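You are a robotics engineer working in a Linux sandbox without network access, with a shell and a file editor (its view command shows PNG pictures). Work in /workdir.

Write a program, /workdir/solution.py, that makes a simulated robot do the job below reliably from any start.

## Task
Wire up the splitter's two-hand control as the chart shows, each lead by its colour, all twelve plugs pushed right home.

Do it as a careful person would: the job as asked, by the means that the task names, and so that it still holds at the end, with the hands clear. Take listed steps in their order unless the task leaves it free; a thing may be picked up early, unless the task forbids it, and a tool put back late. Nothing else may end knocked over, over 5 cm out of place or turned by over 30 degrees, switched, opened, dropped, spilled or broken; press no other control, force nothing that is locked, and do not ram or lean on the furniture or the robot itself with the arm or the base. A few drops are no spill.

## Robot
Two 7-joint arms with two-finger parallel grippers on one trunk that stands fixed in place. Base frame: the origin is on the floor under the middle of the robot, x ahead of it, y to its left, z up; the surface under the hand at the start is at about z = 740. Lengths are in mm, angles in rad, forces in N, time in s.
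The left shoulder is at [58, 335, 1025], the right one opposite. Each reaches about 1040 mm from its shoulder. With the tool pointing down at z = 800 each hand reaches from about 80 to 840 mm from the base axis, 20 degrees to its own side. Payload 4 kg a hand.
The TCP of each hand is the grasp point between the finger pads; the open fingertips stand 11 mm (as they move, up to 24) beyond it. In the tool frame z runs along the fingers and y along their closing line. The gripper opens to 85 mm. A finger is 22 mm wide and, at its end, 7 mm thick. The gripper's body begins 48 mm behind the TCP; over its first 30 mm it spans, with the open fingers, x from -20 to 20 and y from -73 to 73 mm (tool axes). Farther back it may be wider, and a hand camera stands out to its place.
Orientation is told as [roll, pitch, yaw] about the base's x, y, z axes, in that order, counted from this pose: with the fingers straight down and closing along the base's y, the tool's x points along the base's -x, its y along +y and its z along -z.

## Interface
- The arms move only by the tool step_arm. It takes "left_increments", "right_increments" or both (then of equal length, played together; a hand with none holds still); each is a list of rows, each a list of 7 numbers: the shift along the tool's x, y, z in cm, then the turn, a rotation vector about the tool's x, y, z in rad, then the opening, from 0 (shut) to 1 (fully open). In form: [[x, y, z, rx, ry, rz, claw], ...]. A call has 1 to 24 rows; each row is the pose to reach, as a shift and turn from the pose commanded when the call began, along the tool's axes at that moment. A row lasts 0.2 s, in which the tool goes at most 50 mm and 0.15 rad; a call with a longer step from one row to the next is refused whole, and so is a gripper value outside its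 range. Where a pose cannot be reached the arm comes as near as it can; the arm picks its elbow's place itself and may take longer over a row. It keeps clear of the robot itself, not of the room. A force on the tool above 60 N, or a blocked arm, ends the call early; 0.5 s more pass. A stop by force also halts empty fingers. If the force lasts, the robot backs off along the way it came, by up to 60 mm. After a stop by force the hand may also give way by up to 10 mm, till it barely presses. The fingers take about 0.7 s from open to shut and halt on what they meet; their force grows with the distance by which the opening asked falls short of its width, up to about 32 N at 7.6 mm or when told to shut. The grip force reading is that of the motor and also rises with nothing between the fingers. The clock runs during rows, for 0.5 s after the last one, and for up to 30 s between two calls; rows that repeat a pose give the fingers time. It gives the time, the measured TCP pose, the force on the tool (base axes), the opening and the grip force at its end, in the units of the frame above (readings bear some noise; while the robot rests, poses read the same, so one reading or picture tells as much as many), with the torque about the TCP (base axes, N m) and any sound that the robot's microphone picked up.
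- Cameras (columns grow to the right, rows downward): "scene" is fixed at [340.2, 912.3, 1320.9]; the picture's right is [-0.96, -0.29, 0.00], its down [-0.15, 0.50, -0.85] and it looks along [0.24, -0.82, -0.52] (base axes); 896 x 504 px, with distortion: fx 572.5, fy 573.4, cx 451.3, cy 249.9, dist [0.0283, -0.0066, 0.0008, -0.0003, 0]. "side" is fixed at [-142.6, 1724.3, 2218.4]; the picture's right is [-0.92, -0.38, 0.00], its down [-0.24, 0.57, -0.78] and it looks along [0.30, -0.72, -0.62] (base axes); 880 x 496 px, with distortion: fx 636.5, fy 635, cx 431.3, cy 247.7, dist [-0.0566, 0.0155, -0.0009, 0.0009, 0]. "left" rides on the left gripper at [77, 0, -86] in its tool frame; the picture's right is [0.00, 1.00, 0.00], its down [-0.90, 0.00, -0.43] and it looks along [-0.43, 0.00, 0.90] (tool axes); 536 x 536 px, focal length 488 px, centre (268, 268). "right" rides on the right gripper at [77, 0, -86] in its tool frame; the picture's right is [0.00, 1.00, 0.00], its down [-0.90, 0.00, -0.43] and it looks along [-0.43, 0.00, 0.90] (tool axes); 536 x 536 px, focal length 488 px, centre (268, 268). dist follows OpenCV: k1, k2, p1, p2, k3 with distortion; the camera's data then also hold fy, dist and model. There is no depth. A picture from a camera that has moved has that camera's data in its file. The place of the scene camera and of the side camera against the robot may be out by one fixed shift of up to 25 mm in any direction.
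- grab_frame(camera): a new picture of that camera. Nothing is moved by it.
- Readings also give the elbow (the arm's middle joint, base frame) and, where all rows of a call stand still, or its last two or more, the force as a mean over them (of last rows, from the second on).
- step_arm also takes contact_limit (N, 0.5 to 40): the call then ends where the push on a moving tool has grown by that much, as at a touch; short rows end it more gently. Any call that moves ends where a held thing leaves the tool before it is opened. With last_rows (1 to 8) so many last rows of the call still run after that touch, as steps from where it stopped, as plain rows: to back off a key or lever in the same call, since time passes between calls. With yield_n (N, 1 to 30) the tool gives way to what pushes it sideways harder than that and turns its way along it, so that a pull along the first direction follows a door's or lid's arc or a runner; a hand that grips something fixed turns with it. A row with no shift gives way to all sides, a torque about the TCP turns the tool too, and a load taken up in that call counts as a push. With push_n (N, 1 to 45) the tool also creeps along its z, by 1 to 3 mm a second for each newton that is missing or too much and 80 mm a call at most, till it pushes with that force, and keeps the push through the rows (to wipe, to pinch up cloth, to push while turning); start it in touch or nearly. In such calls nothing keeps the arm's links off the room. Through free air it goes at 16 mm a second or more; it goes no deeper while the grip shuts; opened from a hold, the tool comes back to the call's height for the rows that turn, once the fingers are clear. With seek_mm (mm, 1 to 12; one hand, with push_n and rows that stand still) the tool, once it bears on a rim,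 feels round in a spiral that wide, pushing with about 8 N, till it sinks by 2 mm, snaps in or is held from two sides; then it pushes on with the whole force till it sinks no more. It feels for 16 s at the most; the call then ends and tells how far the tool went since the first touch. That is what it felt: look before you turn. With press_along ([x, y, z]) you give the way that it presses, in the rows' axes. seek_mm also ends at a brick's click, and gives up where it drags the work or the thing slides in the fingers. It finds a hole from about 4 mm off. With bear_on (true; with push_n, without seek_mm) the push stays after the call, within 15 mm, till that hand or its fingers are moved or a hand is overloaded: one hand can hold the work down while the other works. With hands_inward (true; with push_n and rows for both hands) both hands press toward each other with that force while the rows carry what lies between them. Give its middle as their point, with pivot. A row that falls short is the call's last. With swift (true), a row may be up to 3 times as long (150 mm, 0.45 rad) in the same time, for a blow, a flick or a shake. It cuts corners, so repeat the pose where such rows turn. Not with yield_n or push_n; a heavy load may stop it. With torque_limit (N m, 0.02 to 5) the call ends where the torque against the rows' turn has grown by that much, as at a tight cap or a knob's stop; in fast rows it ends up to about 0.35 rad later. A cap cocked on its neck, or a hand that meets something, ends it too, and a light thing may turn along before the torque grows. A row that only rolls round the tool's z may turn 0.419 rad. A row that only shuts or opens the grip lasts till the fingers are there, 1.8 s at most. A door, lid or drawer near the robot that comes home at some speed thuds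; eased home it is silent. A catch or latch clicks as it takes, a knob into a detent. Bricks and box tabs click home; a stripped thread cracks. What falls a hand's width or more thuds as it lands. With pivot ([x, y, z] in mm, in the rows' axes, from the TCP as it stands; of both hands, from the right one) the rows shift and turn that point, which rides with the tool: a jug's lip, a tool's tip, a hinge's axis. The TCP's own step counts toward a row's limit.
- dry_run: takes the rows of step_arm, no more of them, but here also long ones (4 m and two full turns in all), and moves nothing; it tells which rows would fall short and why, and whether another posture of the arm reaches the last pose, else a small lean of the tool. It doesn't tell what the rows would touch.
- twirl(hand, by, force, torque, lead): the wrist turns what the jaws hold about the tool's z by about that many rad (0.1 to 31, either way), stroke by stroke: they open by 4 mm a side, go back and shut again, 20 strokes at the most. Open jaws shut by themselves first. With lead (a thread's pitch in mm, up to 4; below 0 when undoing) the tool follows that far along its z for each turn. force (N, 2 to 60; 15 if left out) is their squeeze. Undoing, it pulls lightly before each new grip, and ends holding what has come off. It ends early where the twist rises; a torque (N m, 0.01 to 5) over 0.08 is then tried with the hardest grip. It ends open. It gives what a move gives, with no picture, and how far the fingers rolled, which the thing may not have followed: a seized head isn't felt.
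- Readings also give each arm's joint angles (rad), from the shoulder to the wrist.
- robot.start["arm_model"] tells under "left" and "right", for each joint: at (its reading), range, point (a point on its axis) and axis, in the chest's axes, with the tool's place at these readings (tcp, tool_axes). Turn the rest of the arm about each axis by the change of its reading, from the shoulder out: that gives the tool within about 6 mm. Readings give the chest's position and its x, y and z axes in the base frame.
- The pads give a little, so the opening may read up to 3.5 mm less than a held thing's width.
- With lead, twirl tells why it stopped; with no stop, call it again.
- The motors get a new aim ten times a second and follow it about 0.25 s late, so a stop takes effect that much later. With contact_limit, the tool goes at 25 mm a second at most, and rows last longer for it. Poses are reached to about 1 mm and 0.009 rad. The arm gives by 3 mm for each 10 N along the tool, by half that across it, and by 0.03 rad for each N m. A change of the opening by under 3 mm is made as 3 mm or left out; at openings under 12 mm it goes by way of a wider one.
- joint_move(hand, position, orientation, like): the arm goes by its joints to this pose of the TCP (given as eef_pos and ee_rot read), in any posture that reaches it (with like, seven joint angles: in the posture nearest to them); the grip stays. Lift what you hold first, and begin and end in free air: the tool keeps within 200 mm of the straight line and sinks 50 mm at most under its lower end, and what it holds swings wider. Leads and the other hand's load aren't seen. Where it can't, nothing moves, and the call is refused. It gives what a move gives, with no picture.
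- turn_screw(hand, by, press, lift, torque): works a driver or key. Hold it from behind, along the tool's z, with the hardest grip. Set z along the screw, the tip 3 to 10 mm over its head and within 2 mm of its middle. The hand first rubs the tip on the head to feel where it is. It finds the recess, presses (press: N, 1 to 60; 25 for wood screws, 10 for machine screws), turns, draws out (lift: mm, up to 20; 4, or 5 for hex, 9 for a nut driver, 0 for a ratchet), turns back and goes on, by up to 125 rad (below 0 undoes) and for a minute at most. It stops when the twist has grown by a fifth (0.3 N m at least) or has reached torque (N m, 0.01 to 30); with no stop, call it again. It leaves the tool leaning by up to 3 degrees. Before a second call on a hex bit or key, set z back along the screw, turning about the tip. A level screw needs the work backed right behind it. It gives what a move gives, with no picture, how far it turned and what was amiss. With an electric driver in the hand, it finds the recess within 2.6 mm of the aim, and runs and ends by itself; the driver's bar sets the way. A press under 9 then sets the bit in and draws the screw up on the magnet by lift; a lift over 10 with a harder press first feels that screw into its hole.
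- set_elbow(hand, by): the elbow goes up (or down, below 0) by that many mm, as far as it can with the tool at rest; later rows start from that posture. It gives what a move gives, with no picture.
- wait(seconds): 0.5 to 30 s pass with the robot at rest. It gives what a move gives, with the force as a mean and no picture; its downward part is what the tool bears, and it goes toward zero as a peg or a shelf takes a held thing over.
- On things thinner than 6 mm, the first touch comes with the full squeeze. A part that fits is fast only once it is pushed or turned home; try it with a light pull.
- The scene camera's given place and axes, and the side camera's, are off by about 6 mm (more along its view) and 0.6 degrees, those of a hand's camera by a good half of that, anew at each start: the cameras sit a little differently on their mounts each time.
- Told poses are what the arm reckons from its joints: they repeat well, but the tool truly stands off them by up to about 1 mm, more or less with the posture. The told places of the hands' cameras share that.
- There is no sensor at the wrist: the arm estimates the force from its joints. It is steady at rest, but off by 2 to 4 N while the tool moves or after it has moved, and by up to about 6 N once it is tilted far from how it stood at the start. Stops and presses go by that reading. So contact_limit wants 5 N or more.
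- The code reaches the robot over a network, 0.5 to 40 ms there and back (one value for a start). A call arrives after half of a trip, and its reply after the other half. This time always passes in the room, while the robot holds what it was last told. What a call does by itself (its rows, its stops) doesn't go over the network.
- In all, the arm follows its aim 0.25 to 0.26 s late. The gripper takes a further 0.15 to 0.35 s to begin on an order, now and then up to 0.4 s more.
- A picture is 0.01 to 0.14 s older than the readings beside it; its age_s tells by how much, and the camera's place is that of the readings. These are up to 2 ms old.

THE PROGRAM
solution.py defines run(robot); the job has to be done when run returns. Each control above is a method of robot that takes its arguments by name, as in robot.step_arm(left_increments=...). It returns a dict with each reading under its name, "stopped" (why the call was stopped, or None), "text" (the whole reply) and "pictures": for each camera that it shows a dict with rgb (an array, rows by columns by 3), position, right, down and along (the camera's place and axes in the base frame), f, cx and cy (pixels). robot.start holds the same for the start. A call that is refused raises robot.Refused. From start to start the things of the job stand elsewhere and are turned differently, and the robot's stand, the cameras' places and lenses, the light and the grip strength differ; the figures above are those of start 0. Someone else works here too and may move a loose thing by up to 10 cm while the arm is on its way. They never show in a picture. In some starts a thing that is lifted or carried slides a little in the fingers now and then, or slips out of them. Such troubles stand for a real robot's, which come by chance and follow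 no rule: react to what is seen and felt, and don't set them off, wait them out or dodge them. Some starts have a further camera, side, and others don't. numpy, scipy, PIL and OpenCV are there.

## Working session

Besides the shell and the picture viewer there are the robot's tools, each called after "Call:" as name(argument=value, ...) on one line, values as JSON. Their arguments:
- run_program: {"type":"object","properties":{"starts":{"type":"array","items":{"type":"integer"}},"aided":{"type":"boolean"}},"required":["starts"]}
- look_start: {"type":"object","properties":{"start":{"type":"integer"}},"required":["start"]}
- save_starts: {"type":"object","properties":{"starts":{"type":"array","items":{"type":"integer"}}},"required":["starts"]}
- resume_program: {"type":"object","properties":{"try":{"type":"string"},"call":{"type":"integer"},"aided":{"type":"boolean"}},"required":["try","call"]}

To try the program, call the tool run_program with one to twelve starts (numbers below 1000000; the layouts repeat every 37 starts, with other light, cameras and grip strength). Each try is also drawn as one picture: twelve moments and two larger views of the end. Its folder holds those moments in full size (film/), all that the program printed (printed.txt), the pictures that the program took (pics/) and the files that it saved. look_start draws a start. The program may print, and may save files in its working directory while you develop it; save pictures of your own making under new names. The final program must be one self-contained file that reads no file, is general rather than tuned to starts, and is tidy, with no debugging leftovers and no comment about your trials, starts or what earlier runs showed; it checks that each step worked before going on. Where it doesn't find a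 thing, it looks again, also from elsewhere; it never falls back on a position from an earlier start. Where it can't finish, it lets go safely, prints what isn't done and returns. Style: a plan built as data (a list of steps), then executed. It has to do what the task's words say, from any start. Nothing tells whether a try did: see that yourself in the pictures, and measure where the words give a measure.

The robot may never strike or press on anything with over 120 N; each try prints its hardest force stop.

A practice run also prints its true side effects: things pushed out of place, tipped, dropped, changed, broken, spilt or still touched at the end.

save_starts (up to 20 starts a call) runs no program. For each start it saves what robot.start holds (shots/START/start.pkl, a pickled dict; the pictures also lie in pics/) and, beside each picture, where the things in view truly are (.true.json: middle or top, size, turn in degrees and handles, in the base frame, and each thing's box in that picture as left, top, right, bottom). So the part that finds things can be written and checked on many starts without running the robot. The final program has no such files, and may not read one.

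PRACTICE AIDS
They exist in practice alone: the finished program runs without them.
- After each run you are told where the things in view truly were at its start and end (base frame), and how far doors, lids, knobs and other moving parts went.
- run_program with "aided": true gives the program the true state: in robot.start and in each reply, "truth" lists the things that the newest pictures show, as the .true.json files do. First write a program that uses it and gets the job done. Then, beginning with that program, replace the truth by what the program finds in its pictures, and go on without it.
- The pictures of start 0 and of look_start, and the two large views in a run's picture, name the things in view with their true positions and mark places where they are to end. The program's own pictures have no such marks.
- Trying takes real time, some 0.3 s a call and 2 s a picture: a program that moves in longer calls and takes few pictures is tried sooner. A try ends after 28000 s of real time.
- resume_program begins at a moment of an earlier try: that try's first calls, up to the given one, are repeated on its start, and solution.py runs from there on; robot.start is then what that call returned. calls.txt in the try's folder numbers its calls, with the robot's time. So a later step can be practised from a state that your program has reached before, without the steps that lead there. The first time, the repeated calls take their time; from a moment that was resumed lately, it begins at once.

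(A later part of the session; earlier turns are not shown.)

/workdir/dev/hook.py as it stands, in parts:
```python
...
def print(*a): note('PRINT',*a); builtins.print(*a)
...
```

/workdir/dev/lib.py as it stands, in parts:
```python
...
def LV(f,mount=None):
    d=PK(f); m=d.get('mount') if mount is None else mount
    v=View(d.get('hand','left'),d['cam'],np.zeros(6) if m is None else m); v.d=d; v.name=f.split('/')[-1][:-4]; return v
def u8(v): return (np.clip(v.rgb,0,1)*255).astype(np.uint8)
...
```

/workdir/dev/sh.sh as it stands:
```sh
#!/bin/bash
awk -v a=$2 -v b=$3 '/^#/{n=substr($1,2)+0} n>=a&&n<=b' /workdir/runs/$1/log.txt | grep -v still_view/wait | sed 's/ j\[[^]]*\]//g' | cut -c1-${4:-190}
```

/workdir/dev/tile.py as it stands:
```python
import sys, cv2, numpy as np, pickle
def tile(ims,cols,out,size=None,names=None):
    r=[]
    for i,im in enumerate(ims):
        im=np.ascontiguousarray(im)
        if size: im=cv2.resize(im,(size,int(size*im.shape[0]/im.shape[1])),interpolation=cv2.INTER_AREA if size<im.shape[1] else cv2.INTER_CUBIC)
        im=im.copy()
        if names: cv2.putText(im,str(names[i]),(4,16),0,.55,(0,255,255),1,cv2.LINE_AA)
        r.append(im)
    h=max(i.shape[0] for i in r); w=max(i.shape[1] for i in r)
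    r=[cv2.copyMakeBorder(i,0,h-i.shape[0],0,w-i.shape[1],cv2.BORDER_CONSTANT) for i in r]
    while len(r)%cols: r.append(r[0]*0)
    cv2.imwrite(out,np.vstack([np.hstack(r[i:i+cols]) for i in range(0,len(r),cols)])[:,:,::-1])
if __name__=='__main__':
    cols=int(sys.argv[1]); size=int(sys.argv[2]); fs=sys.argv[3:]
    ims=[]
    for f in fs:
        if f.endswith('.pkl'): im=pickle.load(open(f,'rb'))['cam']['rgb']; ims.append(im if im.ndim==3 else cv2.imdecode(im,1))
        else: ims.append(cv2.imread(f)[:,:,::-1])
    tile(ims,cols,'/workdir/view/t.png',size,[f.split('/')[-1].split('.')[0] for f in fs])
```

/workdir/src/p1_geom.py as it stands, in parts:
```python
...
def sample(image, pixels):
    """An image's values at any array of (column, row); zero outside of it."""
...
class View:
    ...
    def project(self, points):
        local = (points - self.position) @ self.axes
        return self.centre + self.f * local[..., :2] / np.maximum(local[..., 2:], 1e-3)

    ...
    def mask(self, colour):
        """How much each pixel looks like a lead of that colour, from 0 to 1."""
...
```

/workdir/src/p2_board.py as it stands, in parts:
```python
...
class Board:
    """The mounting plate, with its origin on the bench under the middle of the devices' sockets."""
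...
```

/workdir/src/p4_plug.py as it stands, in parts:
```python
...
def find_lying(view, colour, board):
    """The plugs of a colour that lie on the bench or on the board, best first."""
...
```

View /workdir/view/t.png

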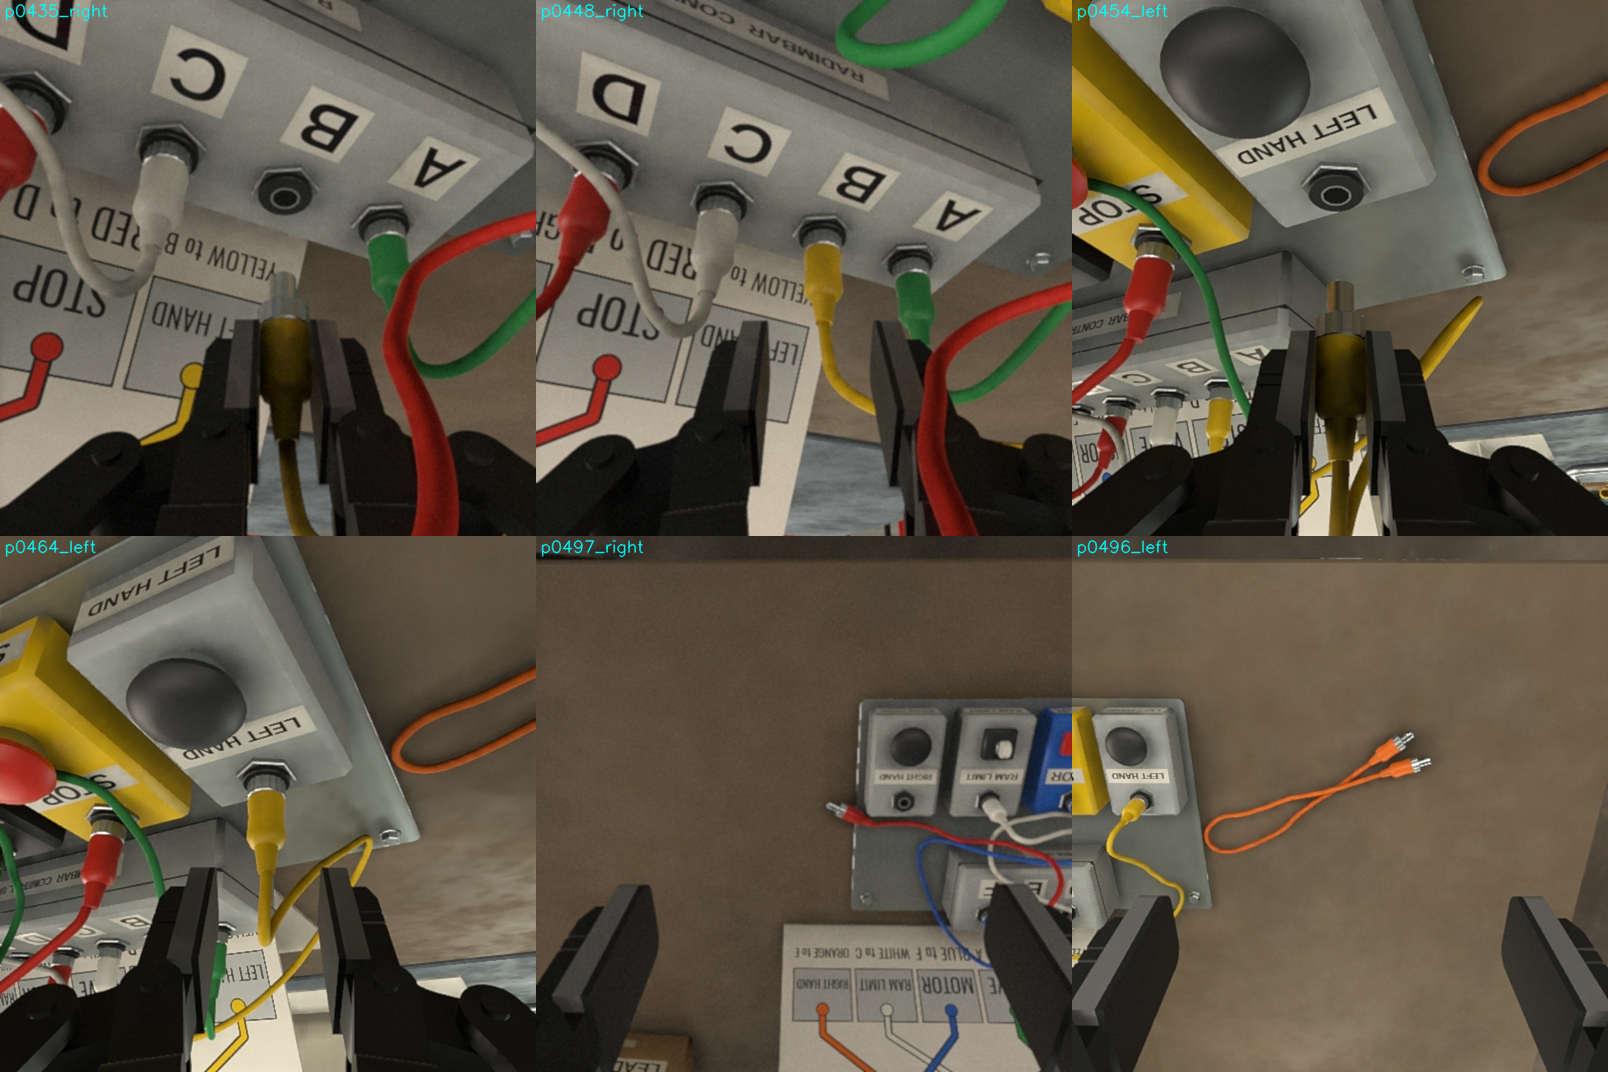

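View /workdir/runs/024_start20/film.png

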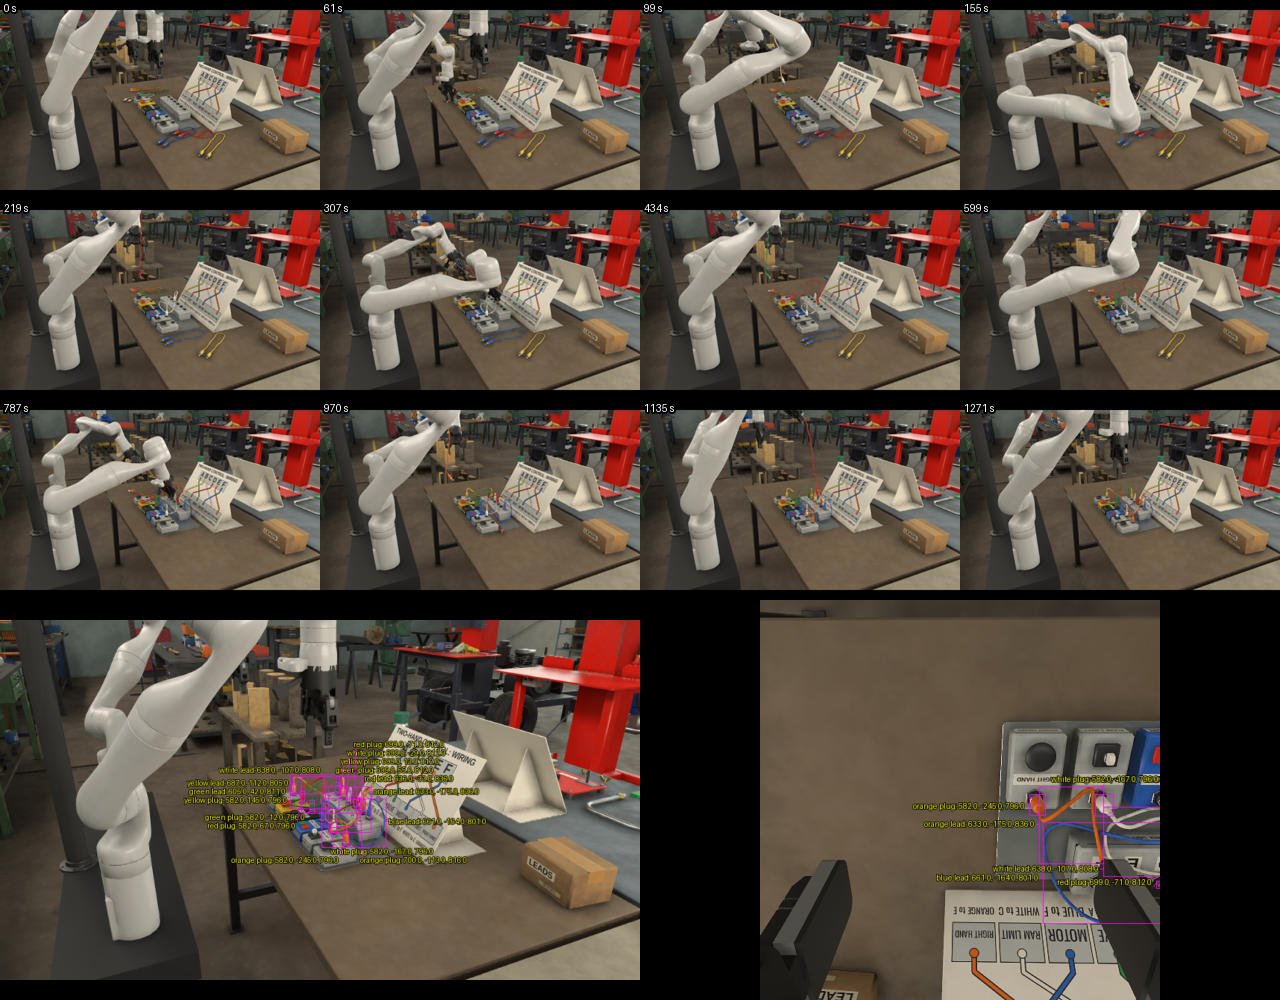

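```bash
cd /workdir; dev/sh.sh 024_start20 562 625 200 | grep -v 'swing_to\|look_from'; dev/sh.sh 024_start20 690 745 200 | grep -v 'swing_to\|look_from' | grep -v 'standing [ABCDFLSVMR]'
```

```text
#562 pic left watch_hanging/still_view [430,-7,978]t27 [469,-14,1326]t18 rerr[2.8,1.9,-0.9]t-2
#564 pic left watch_hanging/still_view [431,-7,977]t27 [469,-14,1326]t18 rerr[2.8,1.9,-0.9]t-2
#565 take_hanging/watch_hanging t=982/2556 l [447,121,1090] F[0,0,-1] op60.8 e1243  
#566 pic left take_hanging/watch_hanging [430,-6,978]t27 [469,-14,1326]t18 rerr[2.8,1.8,-1.0]t-2
#567 take_hanging/watch_hanging t=984/2563 l [392,89,1090] F[0,-2,-1] op60.8 e1364  
#568 pic left take_hanging/watch_hanging [430,-7,977]t27 [469,-14,1326]t18 rerr[2.8,1.8,-0.9]t-2
>> hanging [433.   -8.1 977.9] [ 0.45  0.01 -0.89] 1.48
#569 take_hanging/elbow_to t=987/2578 l [392,89,1090] F[0,-1,-1] op60.8 e1243  
#571 take_hanging t=990/2585 l [374,21,991] F[-1,1,-1] op60.8 e1388  
#572 pic left take_hanging [431,-7,978]t27 [469,-14,1326]t18 rerr[2.8,1.8,-0.9]t-2
>> hanging [433.1  -6.8 978.4] [ 0.47 -0.   -0.89] 1.40 h-30 s28
#573 take_hanging t=992/2592 l [418,-1,991] F[-2,0,0] op60.8 e1371  
#574 take_hanging/grip t=993/2597 l [418,-1,991] F[-2,0,0] op14.7 e1371  
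#575 plug_in/part_hands t=995/2604 l [417,88,991] F[-3,-2,-1] op14.7 e1394 | r [464,-117,1180] F[2,1,-2] op14.4 e1252  
#576 plug_in t=998/2619 l [691,-107,878] F[0,-2,0] op14.7 e1180 | r [575,-331,950] F[2,-1,-2] op14.4 e1162  
#577 pic left plug_in/look_at_held [697,-110,861]t1 [581,-325,933]t1 lerr[1.7,-0.3,-2.1]t+1 rerr[2.3,0.8,-1.5]t+0
>> held [ 1.    1.5  -0.05] 0.92
>> mouth E [-1.2  0.8  0. ]
#578 plug_in t=1000/2630 l [690,-107,851] F[2,-2,3] op14.7 e1165  
#579 tap/press t=1001/2640 l [691,-103,842] F[1,0,9] op14.7 e1162  
>> tap 0 5.5 3.8
#580 tap/press t=1003/2650 l [689,-108,842] F[-1,4,11] op14.7 e1162  
>> tap 0 0 -0.0
#581 tap/press t=1005/2660 l [691,-108,842] F[-2,3,10] op14.7 e1162  
>> tap 1.5 0 0.2
#582 tap/press t=1007/2669 l [688,-107,842] F[-2,0,9] op14.7 e1165  
>> tap -1.5 0 0.1
#583 tap/press t=1008/2678 l [692,-110,836] F[-2,-2,2] op14.7 e1160  
>> tap 3 0 5.3
#584 rock/press t=1011/2697 l [692,-110,833] F[-4,2,18] op14.7 e1157  
>> rock 22 3 9.0 []
#585 rock/press t=1012/2701 l [692,-110,833] F[0,-2,2] op14.7 e1156  
#586 rock/press t=1017/2729 l [691,-110,832] F[-4,1,19] op14.7 e1159  
>> rock 24 6 9.8 []
#587 rock/press t=1017/2734 l [692,-110,832] F[-1,-2,4] op14.7 e1158  
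#588 pic left press_home/look_at_held [698,-113,815]t2 [581,-326,933]t1 lerr[2.9,-1.8,0.1]t+2 rerr[2.8,0.4,-2.0]t+0
>> held [ 3.   1.5 -0. ] 0.91
#589 release/grip t=1019/2742 l [690,-113,830] F[1,-6,1] op27.5 e1158  
#590 plug_in/let_go t=1020/2749 l [666,-97,883] F[1,-1,-3] op28.5 e1196  
#591 pic left plug_in/let_go [698,-113,815]t2 [581,-326,933]t1 rerr[2.8,0.5,-2.1]t+0
>> standing E [1.84 2.5 ]
#592 plug_in/let_go t=1023/2754 l [489,91,1020] F[0,-2,-1] op28.5 e1334  
#593 plug_in t=1025/2761 r [575,-248,861] F[-1,0,1] op14.4 e1269  
#594 pic right plug_in/look_at_held [698,-113,815]t2 [583,-245,844]t1 rerr[2.4,-0.7,-1.6]t+1
>> held [ 1.5  0.5 -0.1] 1.04
>> mouth RIGHT HAND [-1.  0.  0.]
#595 plug_in t=1026/2767 r [575,-248,831] F[0,1,0] op14.4 e1243  
#596 tap/press t=1028/2771 r [573,-244,824] F[-3,-2,12] op14.4 e1231  
>> tap 0 5.5 2.7
#597 tap/press t=1030/2775 r [575,-248,818] F[-3,0,7] op14.4 e1228  
>> tap 0 0 6.1
#598 rock/press t=1033/2784 r [574,-248,812] F[-3,-2,24] op14.4 e1219  snap
>> rock 22 3 12.7 ['snap']
#599 rock/press t=1033/2786 r [574,-248,812] F[-1,0,5] op14.4 e1223  
#600 rock/press t=1036/2795 r [574,-248,811] F[-2,-1,22] op14.4 e1224  
>> rock 20 3 13.1 ['snap']
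#601 rock/press t=1037/2797 r [575,-248,811] F[-2,0,4] op14.4 e1228  
#602 release/grip t=1039/2801 r [575,-248,811] F[0,1,0] op28.5 e1228  
#603 plug_in/let_go t=1040/2804 r [544,-264,859] F[2,0,-2] op28.5 e1283  
#604 pic right plug_in/let_go [698,-113,815]t2 [582,-245,796]t0
>> standing RIGHT HAND [1.94 0.75]
#605 plug_in/let_go t=1043/2807 r [491,-449,1020] F[2,2,-1] op28.5 e1299  
>> standing STOP [0.33 1.5 ]
>> standing D [1.66 3.5 ]
>> standing RIGHT HAND [1.98 0.25]
>> standing E [1.9 3. ]
>> standing LEFT HAND [2.03 1.75]
>> standing B [1.95 0.75]
>> standing VALVE [1.9  0.75]
>> standing A [1.96 0.5 ]
>> standing MOTOR [1.77 1.  ]
>> standing F [1.48 0.5 ]
>> standing RAM LIMIT [1.06 1.25]
>> standing C [1.12 6.25]
#621 press_again/take_seated t=1065/2829 l [549,84,849] F[-2,-1,0] op28.5 e1314  
#622 take_seated/feel t=1068/2832 l [573,72,813] F[-1,1,0] op28.5 e1278  
#623 take_seated/grip t=1069/2836 l [574,73,813] F[-1,1,1] op0.6 e1279  
#624 release/grip t=1070/2839 l [573,73,812] F[-2,0,1] op28.2 e1278  
>> PRINT press_again: its plug is no longer in STOP.
#625 recover/wait t=1071/2841   
#690 take_hanging/watch_hanging t=1199/3401 l [447,120,1090] F[0,-2,-1] op60.2 e1243  
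#691 pic left take_hanging/watch_hanging [487,-13,956]t22 [471,-11,1328]t19 rerr[0.1,1.6,-1.1]t+0
#692 take_hanging/watch_hanging t=1201/3407 l [391,88,1090] F[-1,1,0] op60.2 e1366  
#693 pic left take_hanging/watch_hanging [487,-13,956]t21 [471,-11,1328]t19 rerr[0.0,1.5,-1.0]t+0
>> hanging [489.3 -14.1 957. ] [ 0.05  0.34 -0.94] 1.43
#694 take_hanging/elbow_to t=1205/3425 l [391,87,1090] F[-1,0,-1] op60.2 e1245  
#696 take_hanging t=1208/3434 l [427,-21,973] F[-2,0,0] op60.2 e1311  
#697 pic left take_hanging [487,-13,956]t21 [471,-11,1328]t19 rerr[0.1,1.5,-1.0]t+0
>> hanging [488.7 -11.9 957.5] [ 0.08  0.36 -0.93] 1.33 h0 s33
#698 take_hanging t=1210/3441 l [477,-19,973] F[-2,0,-1] op60.2 e1302  
#699 take_hanging/grip t=1211/3447 l [476,-19,973] F[-2,0,-1] op14.7 e1302  
#700 plug_in/part_hands t=1213/3455 l [476,72,974] F[-2,0,-1] op14.7 e1337 | r [465,-116,1179] F[2,0,-1] op14.7 e1236  
#701 plug_in t=1216/3466 l [573,149,950] F[0,1,-1] op14.7 e1225 | r [688,-74,876] F[1,0,0] op14.7 e1202  
#702 pic right plug_in/look_at_held [581,143,932]t2 [698,-70,862]t0 lerr[1.7,0.5,-0.7]t-1 rerr[-0.7,-0.5,-2.6]t-0
>> held [-1.5  0.  -0.1] 0.98
>> mouth D None
#703 plug_in t=1218/3477 r [688,-75,845] F[1,0,1] op14.7 e1183  
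#704 tap/press t=1219/3491 r [686,-70,838] F[-1,0,10] op14.7 e1181  
>> tap 0 5.5 2.8
#705 tap/press t=1221/3503 r [689,-75,832] F[-2,0,6] op14.7 e1179  
>> tap 0 0 5.8
#706 rock/press t=1224/3525 r [689,-76,826] F[-2,-2,18] op14.7 e1176  snap
>> rock 22 3 12.4 ['snap']
#707 rock/press t=1225/3531 r [689,-75,826] F[2,1,1] op14.7 e1178  
#708 rock/press t=1228/3553 r [689,-75,826] F[-2,-2,16] op14.7 e1178  
>> rock 20 3 12.5 ['snap']
#709 rock/press t=1228/3558 r [689,-75,826] F[1,0,2] op14.7 e1179  
#710 release/grip t=1230/3564 r [687,-75,824] F[-1,1,2] op28.2 e1179  
#711 plug_in/let_go t=1231/3569 r [656,-90,872] F[1,1,-3] op28.5 e1219  
#712 pic right plug_in/let_go [581,143,932]t2 [699,-71,812]t0 lerr[2.0,-0.1,-0.3]t-1
#713 plug_in/let_go t=1233/3574 r [490,-276,1020] F[0,1,-2] op28.5 e1309  
#714 plug_in t=1235/3581 l [573,72,862] F[-1,-1,-1] op14.7 e1222  
#715 pic left plug_in/look_at_held [582,68,844]t2 [699,-71,812]t0 lerr[0.8,0.0,-0.8]t+2
>> held [ 0.5  1.5 -0. ] 1.02
>> mouth STOP [0.2 0.  0. ]
#716 plug_in t=1237/3585 l [574,70,832] F[-2,-1,-1] op14.7 e1204  
#717 tap/press t=1239/3589 l [575,75,826] F[-4,3,14] op14.7 e1198  
>> tap 0 5.5 1.2
#718 tap/press t=1240/3595 l [574,70,821] F[2,1,4] op14.7 e1196  
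>> tap 0 0 5.5
#719 rock/press t=1243/3607 l [574,71,814] F[-2,4,20] op14.7 e1192  snap
>> rock 22 3 12.5 ['snap']
#720 rock/press t=1244/3610 l [574,71,814] F[3,-1,0] op14.7 e1194  
#721 rock/press t=1247/3624 l [574,71,813] F[-1,2,18] op14.7 e1195  
>> rock 20 3 12.8 ['snap']
#722 rock/press t=1248/3628 l [574,71,814] F[2,-1,1] op14.7 e1196  
#723 release/grip t=1249/3632 l [572,70,812] F[0,-1,-2] op28.5 e1197  
#724 plug_in/let_go t=1251/3635 l [543,84,863] F[-2,-1,-1] op28.5 e1238  
#725 pic left plug_in/let_go [582,67,796]t0 [699,-71,812]t0
#726 plug_in/let_go t=1253/3637 l [489,271,1020] F[-2,-2,-1] op28.5 e1293  
>> standing E [1.97 4.25]
>> PRINT Not done: no plug is known to be home in E
```

```bash
cd /workdir; ls runs/024_start20/p07*; python dev/tile.py 3 536 runs/024_start20/p0577_left.pkl runs/024_start20/p0588_left.pkl runs/024_start20/p0591_left.pkl runs/024_start20/p0702_right.pkl runs/024_start20/p0712_right.pkl runs/024_start20/p0737_right.pkl 2>&1 | tail -1
```

```text
runs/024_start20/p0702_right.pkl
runs/024_start20/p0712_right.pkl
runs/024_start20/p0715_left.pkl
runs/024_start20/p0725_left.pkl
runs/024_start20/p0730_left.pkl
runs/024_start20/p0731_right.pkl
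runs/024_start20/p0733_left.pkl
runs/024_start20/p0734_right.pkl
runs/024_start20/p0736_left.pkl
runs/024_start20/p0737_right.pkl
```

View /workdir/view/t.png

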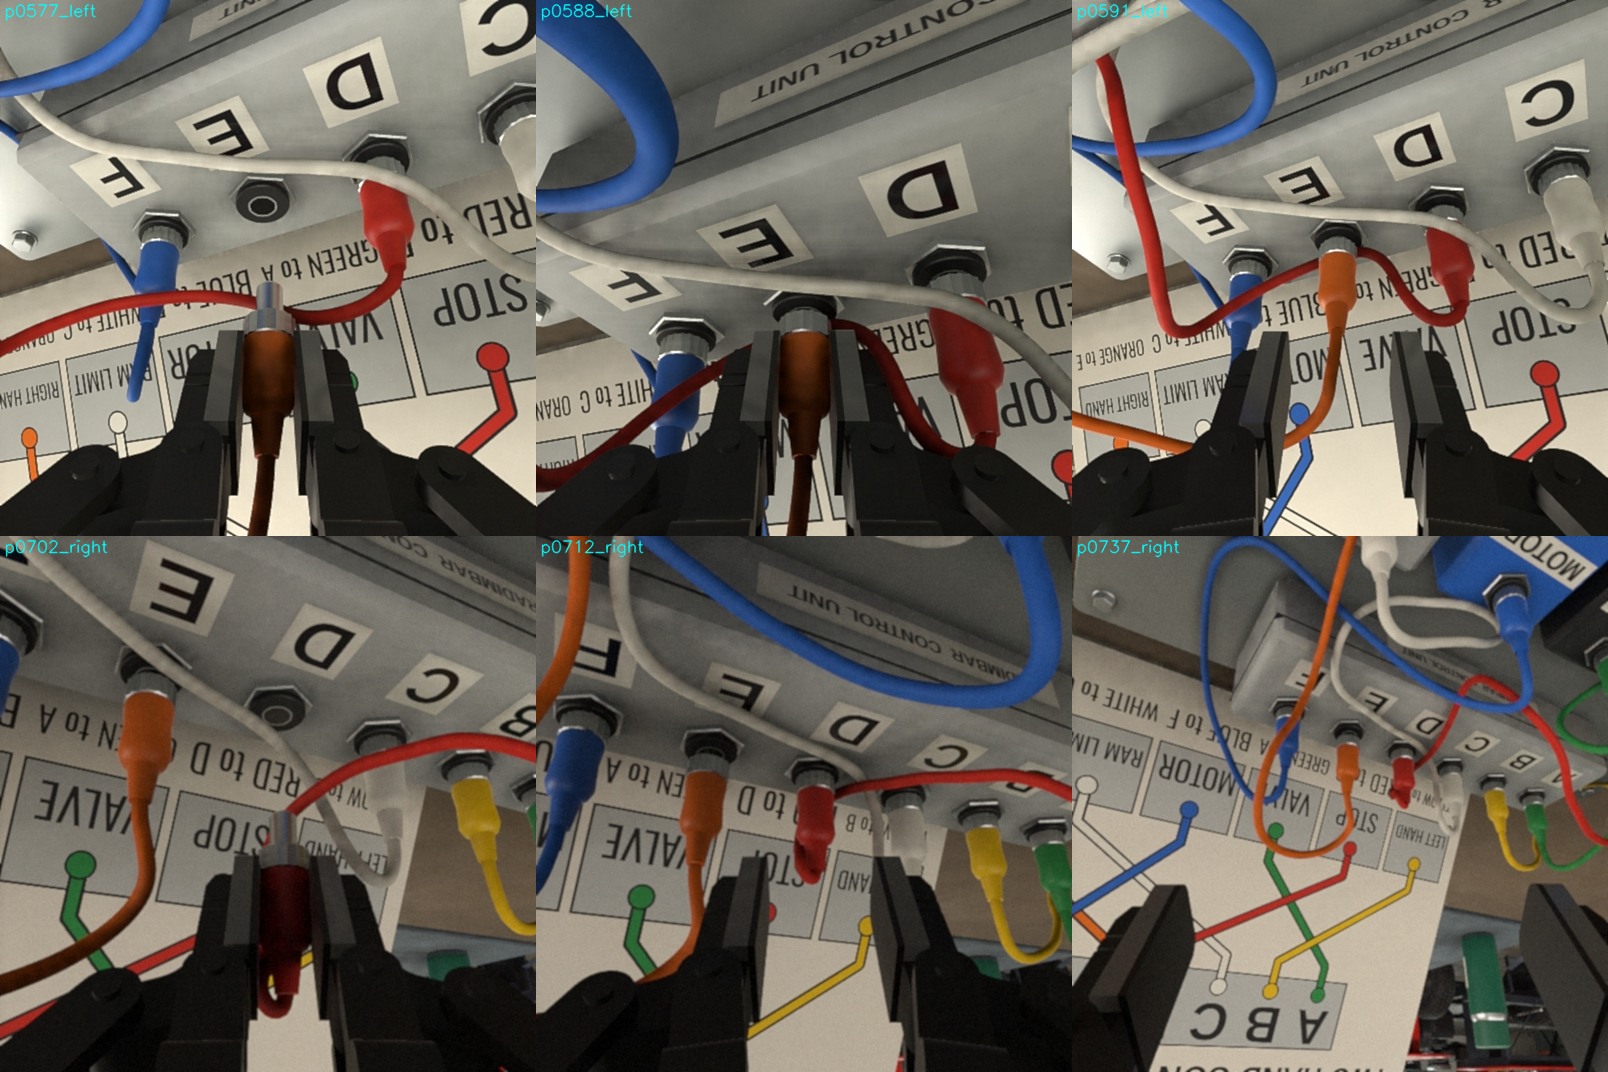

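```bash
cd /workdir; dev/sh.sh 024_start23 178 200 200 | grep -v 'tap/press'; dev/sh.sh 024_start23 246 256 200;  echo; dev/sh.sh 024_start19 240 290 200 | grep -v 'tap/press\|watch_h\|rock/'| head -40; echo;  dev/sh.sh 024_start32 165 186 200 | grep -v 'tap/press'; echo; dev/sh.sh 024_start25 68 78 200
```

```text
#178 plug_in/let_go t=323/582 r [490,-225,1020] F[0,4,-2] op28.4 e1323  
#179 plug_in t=325/587 l [520,123,860] F[1,-1,2] op14.3 e1299  
#180 pic left plug_in/look_at_held [531,118,842]t7 [649,-21,812]t0 lerr[0.7,0.4,1.2]t+7
>> held [ 3.   1.5 -0. ] 1.00
>> mouth STOP [-0.5  0.5  0. ]
#181 plug_in t=326/592 l [519,122,831] F[0,0,2] op14.3 e1276  
>> tap 0 5.5 2.0
>> tap 0 0 0.2
>> tap 1.5 0 0.4
>> tap -1.5 0 0.2
>> tap 3 0 1.0
>> tap -3 0 0.4
>> tap 0.7 1.4 0.8
>> tap 0.7 -1.4 1.0
>> tap -0.7 1.4 1.1
>> tap -0.7 -1.4 1.2
>> tap 4.5 0 2.0
>> tap -4.5 0 6.4
#194 rock/press t=350/654 l [517,122,815] F[2,-2,27] op14.3 e1260  
>> rock 22 3 11.4 []
#195 rock/press t=351/656 l [516,123,815] F[2,-2,6] op14.3 e1265  
#196 rock/press t=355/669 l [517,122,812] F[4,-3,22] op14.3 e1263  
>> rock 24 6 14.8 []
#197 rock/press t=356/671 l [515,123,812] F[2,-1,4] op14.3 e1267  
#198 pic left press_home/look_at_held [526,118,798]t43 [649,-21,812]t0 lerr[-2.4,-1.5,-3.4]t+43
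>> held [-0.5  1.  -0. ] 0.72
#199 release/grip t=358/674 l [515,123,811] F[1,-1,0] op28.4 e1267  
#200 plug_in/let_go t=359/678 l [485,138,860] F[1,-1,0] op28.4 e1321  
#247 take_hanging t=430/797 l [450,75,1007] F[0,2,2] op60.1 e1015  
#248 pic left take_hanging [452,14,999]t58 [475,-11,1328]t18 rerr[0.5,0.6,1.0]t-1
>> hanging [ 452.5   12.7 1000.1] [ 0.84 -0.16 -0.52] 1.21 h-100 s34
#249 take_hanging t=432/800 l [441,27,1008] F[0,2,1] op60.1 e1044  
#250 take_hanging/grip t=433/802 l [441,27,1008] F[0,1,0] op14.3 e1046  
#251 plug_in/part_hands t=438/816 l [443,94,1010] F[-1,1,2] op14.3 e1361 | r [466,-109,1194] F[-1,4,-2] op14.3 e1250  
>> PRINT plug_in: the left hand fell short of its aim.
#252 recover/wait t=439/818   
#253 plug_in t=443/828 l [523,200,950] F[1,0,1] op14.3 e1421 | r [638,-24,877] F[0,2,-1] op14.3 e1239  
#254 pic right plug_in/look_at_held [532,193,935]t4 [650,-18,860]t0 lerr[1.0,0.3,-1.3]t+2 rerr[-0.1,0.4,1.1]t-0
>> held [ 1.   1.  -0.1] 0.90
>> mouth D [-1.  -1.2  0. ]
#255 plug_in t=444/834 r [638,-25,848] F[1,2,-1] op14.3 e1224  
#256 tap/press t=446/839 r [636,-21,841] F[-2,-1,8] op14.3 e1217  
>> tap 0 5.5 2.1

#240 take_hanging t=434/836 l [416,3,988] F[-2,0,2] op60.8 e1357  
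#241 take_hanging/grip t=436/839 l [416,3,988] F[-2,0,2] op14.9 e1357  
#242 plug_in/part_hands t=438/844 l [416,93,989] F[-1,-2,2] op14.9 e1378 | r [465,-116,1180] F[0,-2,0] op14.9 e1248  
#243 plug_in t=441/855 l [572,376,950] F[-3,1,2] op14.9 e1156 | r [687,152,877] F[1,-2,-1] op14.9 e1190  
#244 pic right plug_in/look_at_held [697,156,860]t1 [581,369,934]t8 lerr[0.8,0.3,-0.5]t-0 rerr[0.3,-0.1,0.1]t+1
>> held [ 1.   -0.5  -0.05] 0.97
>> mouth A [-0.8 -1.   0. ]
#245 plug_in t=443/862 r [686,151,847] F[0,-1,0] op14.9 e1175  
>> tap 0 5.5 2.4
>> tap 0 0 0.1
>> tap 1.5 0 0.1
>> tap -1.5 0 0.0
>> tap 3 0 0.0
>> tap -3 0 -0.0
>> tap 0.7 1.4 0.1
>> tap 0.7 -1.4 0.4
>> tap -0.7 1.4 0.2
>> tap -0.7 -1.4 0.2
>> tap 4.5 0 0.2
>> tap -4.5 0 0.2
#258 plug_in t=466/960 r [686,151,887] F[0,-2,-1] op14.9 e1194  
>> PRINT plug_in: its plug did not go into A.
#259 recover/wait t=468/964   
#260 let_hang t=470/975 l [469,130,1150] F[-3,0,2] op14.9 e1305 | r [479,-140,1150] F[-1,-1,0] op14.9 e1115  
#261 let_hang/elbow_to t=472/981 r [480,-140,1150] F[-1,-1,0] op14.9 e1186  
#262 let_hang t=474/988 l [465,26,1340] F[-2,-1,0] op14.9 e1351 | r [478,-10,986] F[-1,-1,0] op14.9 e1262  
#263 release/grip t=475/992 r [478,-11,986] F[-1,-1,0] op60.1 e1262  
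#264 let_hang t=477/998 r [479,-125,1090] F[-1,-1,-1] op60.1 e1284  
#265 take_hanging/hold_up t=479/1001 l [465,26,1340] F[-2,-1,0] op14.9 e1351  
>> hanging [490.5  -3.7 983.9] [-0.38  0.43 -0.82] 1.31
#282 take_hanging t=509/1056 r [517,-66,994] F[-1,0,0] op60.1 e1004  
#283 pic right take_hanging [491,-4,984]t35 [473,12,1328]t27 lerr[0.7,-0.4,-0.6]t+0
>> hanging [490.8  -3.2 983.7] [-0.38  0.44 -0.81] 1.32 h110 s28
#284 take_hanging t=511/1060 r [500,-19,993] F[-1,-1,0] op60.1 e1000  
#285 take_hanging/grip t=513/1062 r [500,-19,994] F[-1,-1,0] op14.9 e1000  
#286 plug_in/part_hands t=515/1068 l [465,116,1179] F[-3,0,2] op14.9 e1258 | r [500,-109,993] F[-2,0,0] op14.9 e991  
#287 plug_in t=518/1080 l [572,376,950] F[-1,-2,3] op14.9 e1150 | r [690,151,878] F[0,-1,1] op14.9 e1160  
#288 pic right plug_in/look_at_held [698,155,860]t0 [581,369,934]t8 lerr[0.8,0.6,-0.4]t+0 rerr[0.5,0.1,0.1]t-0
>> held [ 1.   -0.5  -0.05] 1.06
>> mouth A [-0.2 -1.   0. ]

#165 take_hanging t=301/510 r [493,-28,993] F[0,0,0] op60.3 e1078  
#166 take_hanging/grip t=303/513 r [493,-28,993] F[0,-1,0] op14.8 e1078  
#167 plug_in/part_hands t=304/517 l [465,117,1179] F[0,-1,2] op14.3 e1239 | r [493,-118,994] F[-1,-1,-1] op14.8 e1070  
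#168 plug_in t=308/528 l [572,147,949] F[0,-1,5] op14.3 e1245 | r [690,-78,879] F[0,1,0] op14.8 e1200  
#169 pic right plug_in/look_at_held [580,140,932]t0 [700,-73,862]t1 lerr[1.1,0.4,-0.2]t-1 rerr[-0.9,0.3,-0.5]t+1
>> held [ 0.5  -0.5  -0.05] 1.10
>> mouth D [-0.5  0.   0. ]
#170 plug_in t=310/539 r [689,-78,849] F[1,0,2] op14.8 e1187  
>> tap 0 5.5 3.1
>> tap 0 0 -0.1
>> tap 1.5 0 -0.2
>> tap -1.5 0 -0.0
>> tap 3 0 0.1
>> tap -3 0 0.2
>> tap 0.7 1.4 0.3
>> tap 0.7 -1.4 0.2
>> tap -0.7 1.4 0.5
>> tap -0.7 -1.4 0.1
>> tap 4.5 0 0.3
>> tap -4.5 0 0.2
#183 plug_in t=333/659 r [689,-79,887] F[0,0,0] op14.8 e1205  
>> PRINT plug_in: its plug did not go into D.
#184 recover/wait t=335/662   
#185 let_hang t=338/671 l [470,131,1150] F[-1,-1,2] op14.3 e1287 | r [480,-140,1149] F[-1,0,0] op14.8 e1111  
#186 let_hang/elbow_to t=340/676 r [480,-140,1150] F[-1,1,0] op14.8 e1179  

#68 take_hanging/elbow_to t=141/206 l [392,87,1090] F[0,1,1] op60.0 e1244  
#70 take_hanging t=143/211 l [431,-6,1003] F[0,0,0] op60.0 e1325  
#71 pic left take_hanging [474,-10,1328]t18 [489,13,987]t28 rerr[0.1,-0.1,0.2]t-1
>> hanging [489.3  12.2 987.1] [-0.19  0.42 -0.89] 1.09 h10 s38
#72 take_hanging t=145/213 l [480,2,1002] F[-2,2,-1] op60.0 e1318  
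#73 take_hanging/grip t=147/215 l [480,2,1003] F[-2,2,0] op14.4 e1318  
#74 plug_in/part_hands t=148/218 l [480,71,1003] F[-1,0,0] op14.4 e1349 | r [465,-73,1256] F[0,-1,-2] op14.8 e1233  
>> PRINT plug_in: the left hand fell short of its aim.
#75 recover/wait t=150/221   
#76 plug_in/part_hands t=151/224 l [480,160,1004] F[0,0,2] op14.4 e1381 | r [465,-162,1180] F[0,1,-3] op14.8 e1146  
#77 plug_in t=154/231 l [637,26,877] F[3,1,1] op14.4 e1282 | r [522,-199,950] F[-1,0,-3] op14.8 e1097  
#78 pic left plug_in/look_at_held [532,-191,934]t0 [649,20,860]t1 lerr[-0.4,-0.4,0.8]t+1 rerr[0.3,-0.2,-0.5]t-1
>> held [ 0.5  -0.5  -0.05] 0.91
>> mouth C [-1.2  0.5  0. ]
```

```bash
cd /workdir; cat > dev/t23.py <<'E'
import sys,re,glob,numpy as np
rows=[];nosnap=[]
for d in sorted(glob.glob('runs/02[2-9]_*')+glob.glob('runs/03*_*')):
    try: L=open(d+'/log.txt').read().split('\n')
    except: continue
    cur=None
    for i,l in enumerate(L):
        if 'plug_in/look_at_held' in l: hand=l.split()[2]; err=re.findall(hand[0]+r'err\[([^\]]*)\]',l)
        if l.startswith('>> held'): held=[float(x) for x in re.findall(r'-?\d+\.\d*',l)]
        if l.startswith('>> mouth'):
            m=[float(x) for x in re.findall(r'-?\d+\.\d*',l)]; s=l[9:].split('[')[0].replace('None','').strip()
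            cur=dict(run=d[5:],hand=hand,s=s,m=m[:2] or [0,0],held=held,taps=[],rocks=[]); rows.append(cur)
        if l.startswith('>> tap'): cur['taps'].append([float(x) for x in l.split()[2:]])
        if l.startswith('>> rock') and cur and 'h' not in cur: cur['rocks'].append(l)
        if l.startswith('>> standing') and cur and 'h' not in cur: cur['h']=l
from collections import Counter
for hand in('left','right'):
  for port in(1,0):
    R=[r for r in rows if r['hand']==hand and (len(r['s'])==1)==port]
    c=Counter(tuple(r['taps'][-1][:2]) if r['rocks'] else None for r in R)
    print(hand,'port' if port else 'dev',len(R),c.most_common(),'mouth',np.mean([r['m'] for r in R],0).round(2),'rim',np.mean([r['taps'][0][2] for r in R]).round(1))
    X=np.array([[r['taps'][0][2],r['held'][0],r['held'][1],r['held'][2],*r['m']] for r in R if r['rocks']]); y=np.array([r['taps'][-1][0] for r in R if r['rocks']])
    print('   corr',[round(np.corrcoef(x,y)[0,1],2) for x in X.T])
for r in rows:
    if r['rocks'] and 'snap' not in r['rocks'][-1]: print(r['run'],r['s'],[x.split()[4] for x in r['rocks']],r.get('h'))
print(len(rows))
E
python dev/t23.py
```

```text
left port 53 [((0.0, 0.0), 33), ((1.5, 0.0), 11), ((3.0, 0.0), 5), ((-1.5, 0.0), 3), ((-3.0, 0.0), 1)] mouth [0.23 0.41] rim 2.0
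   corr [np.float64(0.72), np.float64(0.54), np.float64(0.07), np.float64(0.22), np.float64(-0.57), np.float64(0.19)]
left dev 56 [((0.0, 0.0), 47), ((-1.5, 0.0), 7), ((-4.5, 0.0), 1), ((1.5, 0.0), 1)] mouth [0.3  0.06] rim 1.1
   corr [np.float64(0.21), np.float64(0.02), np.float64(-0.12), np.float64(-0.01), np.float64(-0.03), np.float64(0.14)]
right port 87 [((0.0, 0.0), 52), ((1.5, 0.0), 17), ((3.0, 0.0), 8), ((0.7, 1.4), 3), ((4.5, 0.0), 2), ((-1.5, 0.0), 2), (None, 2), ((-4.5, 0.0), 1)] mouth [-0.08 -0.27] rim 2.3
   corr [np.float64(0.42), np.float64(0.3), np.float64(0.17), np.float64(0.06), np.float64(-0.31), np.float64(-0.13)]
right dev 72 [((0.0, 0.0), 55), ((-1.5, 0.0), 10), ((1.5, 0.0), 6), ((0.7, 1.4), 1)] mouth [-0.21 -0.05] rim 1.2
   corr [np.float64(0.42), np.float64(0.33), np.float64(0.34), np.float64(0.08), np.float64(-0.46), np.float64(-0.21)]
023_start13 A ['5.6', '6.1'] None
023_start17 A ['8.1', '11.4', '17.7', '18.9'] >> standing A [0.24 1.  ]
024_start20 E ['9.0', '9.8'] >> standing E [1.84 2.5 ]
024_start23 STOP ['11.4', '14.8'] >> standing STOP [0.24 1.25]
268
```

```bash
cd /workdir; cat >> dev/t23.py <<'E'
from scipy.optimize import minimize
from scipy.stats import norm
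def feats(r):
    sd=1 if r['hand']=='left' else -1; h=np.radians(-25*sd); f=np.array([np.cos(h),np.sin(h)]); a=np.array([-f[1],f[0]])
    return np.array([1,len(r['s'])==1,r['taps'][0][2],r['held'][0],f@r['m'],sd,a@r['m'],r['held'][1]])
R=[r for r in rows if not r['run'].startswith('023') and len(r['taps'])>1 and r['taps'][-1][0]!=-4.5 or not r['rocks']]
g=np.stack(np.meshgrid(np.arange(-7,7,.25),np.arange(-4,4,.25),indexing='ij'),-1).reshape(-1,2)
F=np.array([feats(r) for r in R])
def like(rad):
    M=[]
    for r in R:
        m=np.ones(len(g))
        for k,t in enumerate(r['taps'][1:]):
            p=1/(1+np.exp((np.linalg.norm(g-t[:2],axis=1)-rad)/.12)); m*=p if (k==len(r['taps'])-2 and r['rocks']) else 1-p
        M.append(m+1e-5)
    return np.array(M)
for name,fi,ai in(('none',[0],[0]),('rim',[0,2],[0]),('rim+port',[0,1,2],[0]),('all',[0,1,2,3,4],[0,5,6,7]),('mouth',[0,1,4],[0]),('rim+mouth',[0,2,4],[0]),('rim+mouth+port',[0,1,2,4],[0,6])):
  for rad in(1.0,1.3,1.6):
    M=like(rad)
    def nll(p):
        mf=F[:,fi]@p[2:2+len(fi)]; ma=F[:,ai]@p[2+len(fi):]
        P=norm.pdf(g[:,0],mf[:,None],np.exp(p[0]))*norm.pdf(g[:,1],ma[:,None],np.exp(p[1]))/16
        return -np.log((P*M).sum(1)+1e-9).sum()
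    o=minimize(nll,np.r_[0,-.5,np.zeros(len(fi)+len(ai))+.05],method='L-BFGS-B'); print(name,rad,round(o.fun,1),np.exp(o.x[:2]).round(2),o.x[2:].round(2))
E
python dev/t23.py | tail -21
```

```text
none 1.0 228.2 [1.07 0.19] [0.35 0.12]
none 1.3 221.9 [1.24 0.39] [0.41 0.2 ]
none 1.6 217.3 [1.41 0.53] [0.48 0.26]
rim 1.0 167.1 [0.7 0.2] [-0.91  0.75  0.12]
rim 1.3 158.1 [0.77 0.39] [-1.08  0.9   0.2 ]
rim 1.6 152.7 [0.86 0.53] [-1.25  1.03  0.26]
rim+port 1.0 167.1 [0.7 0.2] [-0.92  0.02  0.75  0.12]
rim+port 1.3 158.0 [0.77 0.39] [-1.09  0.06  0.88  0.2 ]
rim+port 1.6 152.6 [0.86 0.53] [-1.26  0.09  1.01  0.26]
all 1.0 4538.4 [1.28 0.  ] [-1.23 -3.71  2.74 -1.59 -0.57  0.12 -0.12 -0.   -0.  ]
all 1.3 152.5 [0.75 0.32] [-0.84  0.35  0.59  0.13 -0.36  0.23 -0.21 -0.06  0.03]
all 1.6 147.6 [0.84 0.45] [-1.    0.41  0.69  0.14 -0.38  0.29 -0.25 -0.1   0.03]
mouth 1.0 179.8 [0.78 0.2 ] [-0.07  0.75 -0.82  0.13]
mouth 1.3 172.2 [0.88 0.39] [-0.1   0.91 -0.95  0.21]
mouth 1.6 167.8 [0.99 0.53] [-0.13  1.07 -1.07  0.27]
rim+mouth 1.0 164.5 [0.69 0.2 ] [-0.73  0.64 -0.25  0.12]
rim+mouth 1.3 155.8 [0.76 0.39] [-0.89  0.77 -0.26  0.2 ]
rim+mouth 1.6 150.8 [0.85 0.53] [-1.05  0.91 -0.27  0.27]
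rim+mouth+port 1.0 163.5 [0.69 0.18] [-0.71  0.19  0.57 -0.31  0.15 -0.11]
rim+mouth+port 1.3 154.3 [0.75 0.36] [-0.87  0.24  0.68 -0.34  0.27 -0.19]
rim+mouth+port 1.6 149.2 [0.83 0.48] [-1.02  0.28  0.79 -0.37  0.37 -0.25]
```

```bash
cd /workdir; dev/sh.sh 024_start31 468 490 200 | grep pic; cat > dev/t24.py <<'E'
exec(open('/workdir/dev/lib.py').read())
fs=sys.argv[2:]; colour=sys.argv[1]; ims=[]
GOOD_FIT=0.8
for f in fs:
    v=LV(f); b=Board(v.d['board']); T=[t for t in v.d['truth'] or [] if t['name']==colour+' plug']
    found=find_lying(v,colour,b); print(f,[(p.middle.round(0).tolist(),round(p.score,2)) for p in found],[t['centre'] for t in T])
    c=np.mean([t['centre'] for t in T],0); u=v.project(c)
    cr=lambda im: cv2.resize(cv2.getRectSubPix(im,(140,140),tuple(map(float,u))),(420,420),interpolation=cv2.INTER_CUBIC)
    ims+=[u8(v)[::2,::2],cr(u8(v)),cr(np.dstack([(v.mask(colour)*255).astype(np.uint8)]*3))]
    hsv=cv2.cvtColor(cv2.GaussianBlur(v.rgb,(0,0),.7),cv2.COLOR_RGB2HSV)
    for t in T: print(sample(hsv,v.project(np.array([t['centre']],float))).round(2),end=' ')
    print(np.median(hsv.reshape(-1,3),0))
tile(ims,3,'view/t.png')
E
python dev/t24.py orange runs/024_start31/p047[0-9]_left.pkl | cut -c1-250
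```

```text
#469 pic left plug_in/let_go [649,63,812]t0 [532,195,796]t1
#474 pic left spot_lead/look_from [508,468,747]t90 [494,437,747]t90
#475 pic right spot_lead/look_from [508,468,747]t90 [494,437,747]t90
#477 pic left spot_lead/look_from [508,468,747]t90 [494,437,747]t90
#478 pic right spot_lead/look_from [508,468,747]t90 [494,437,747]t90
#480 pic left spot_lead/look_from [508,468,747]t90 [494,437,747]t90
#481 pic right spot_lead/look_from [508,468,747]t90 [494,437,747]t90
#483 pic left spot_lead/look_from [508,468,747]t90 [494,437,747]t90
#484 pic right spot_lead/look_from [508,468,747]t90 [494,437,747]t90
#486 pic left spot_lead/look_from [508,468,747]t90 [494,437,747]t90
#487 pic right spot_lead/look_from [508,468,747]t90 [494,437,747]t90
>> PRINT pick_up: it was not found.
runs/024_start31/p0474_left.pkl [] [[508.0, 468.0, 747.0], [494.0, 437.0, 747.0]]
[[43.24  0.65  1.  ]] [[43.59  0.65  1.  ]] [31.65427     0.29502058  0.82946306]
runs/024_start31/p0477_left.pkl [] [[508.0, 468.0, 747.0], [494.0, 437.0, 747.0]]
[[38.21  0.68  1.  ]] [[38.52  0.69  1.  ]] [31.236965    0.29517436  0.7442589 ]
```

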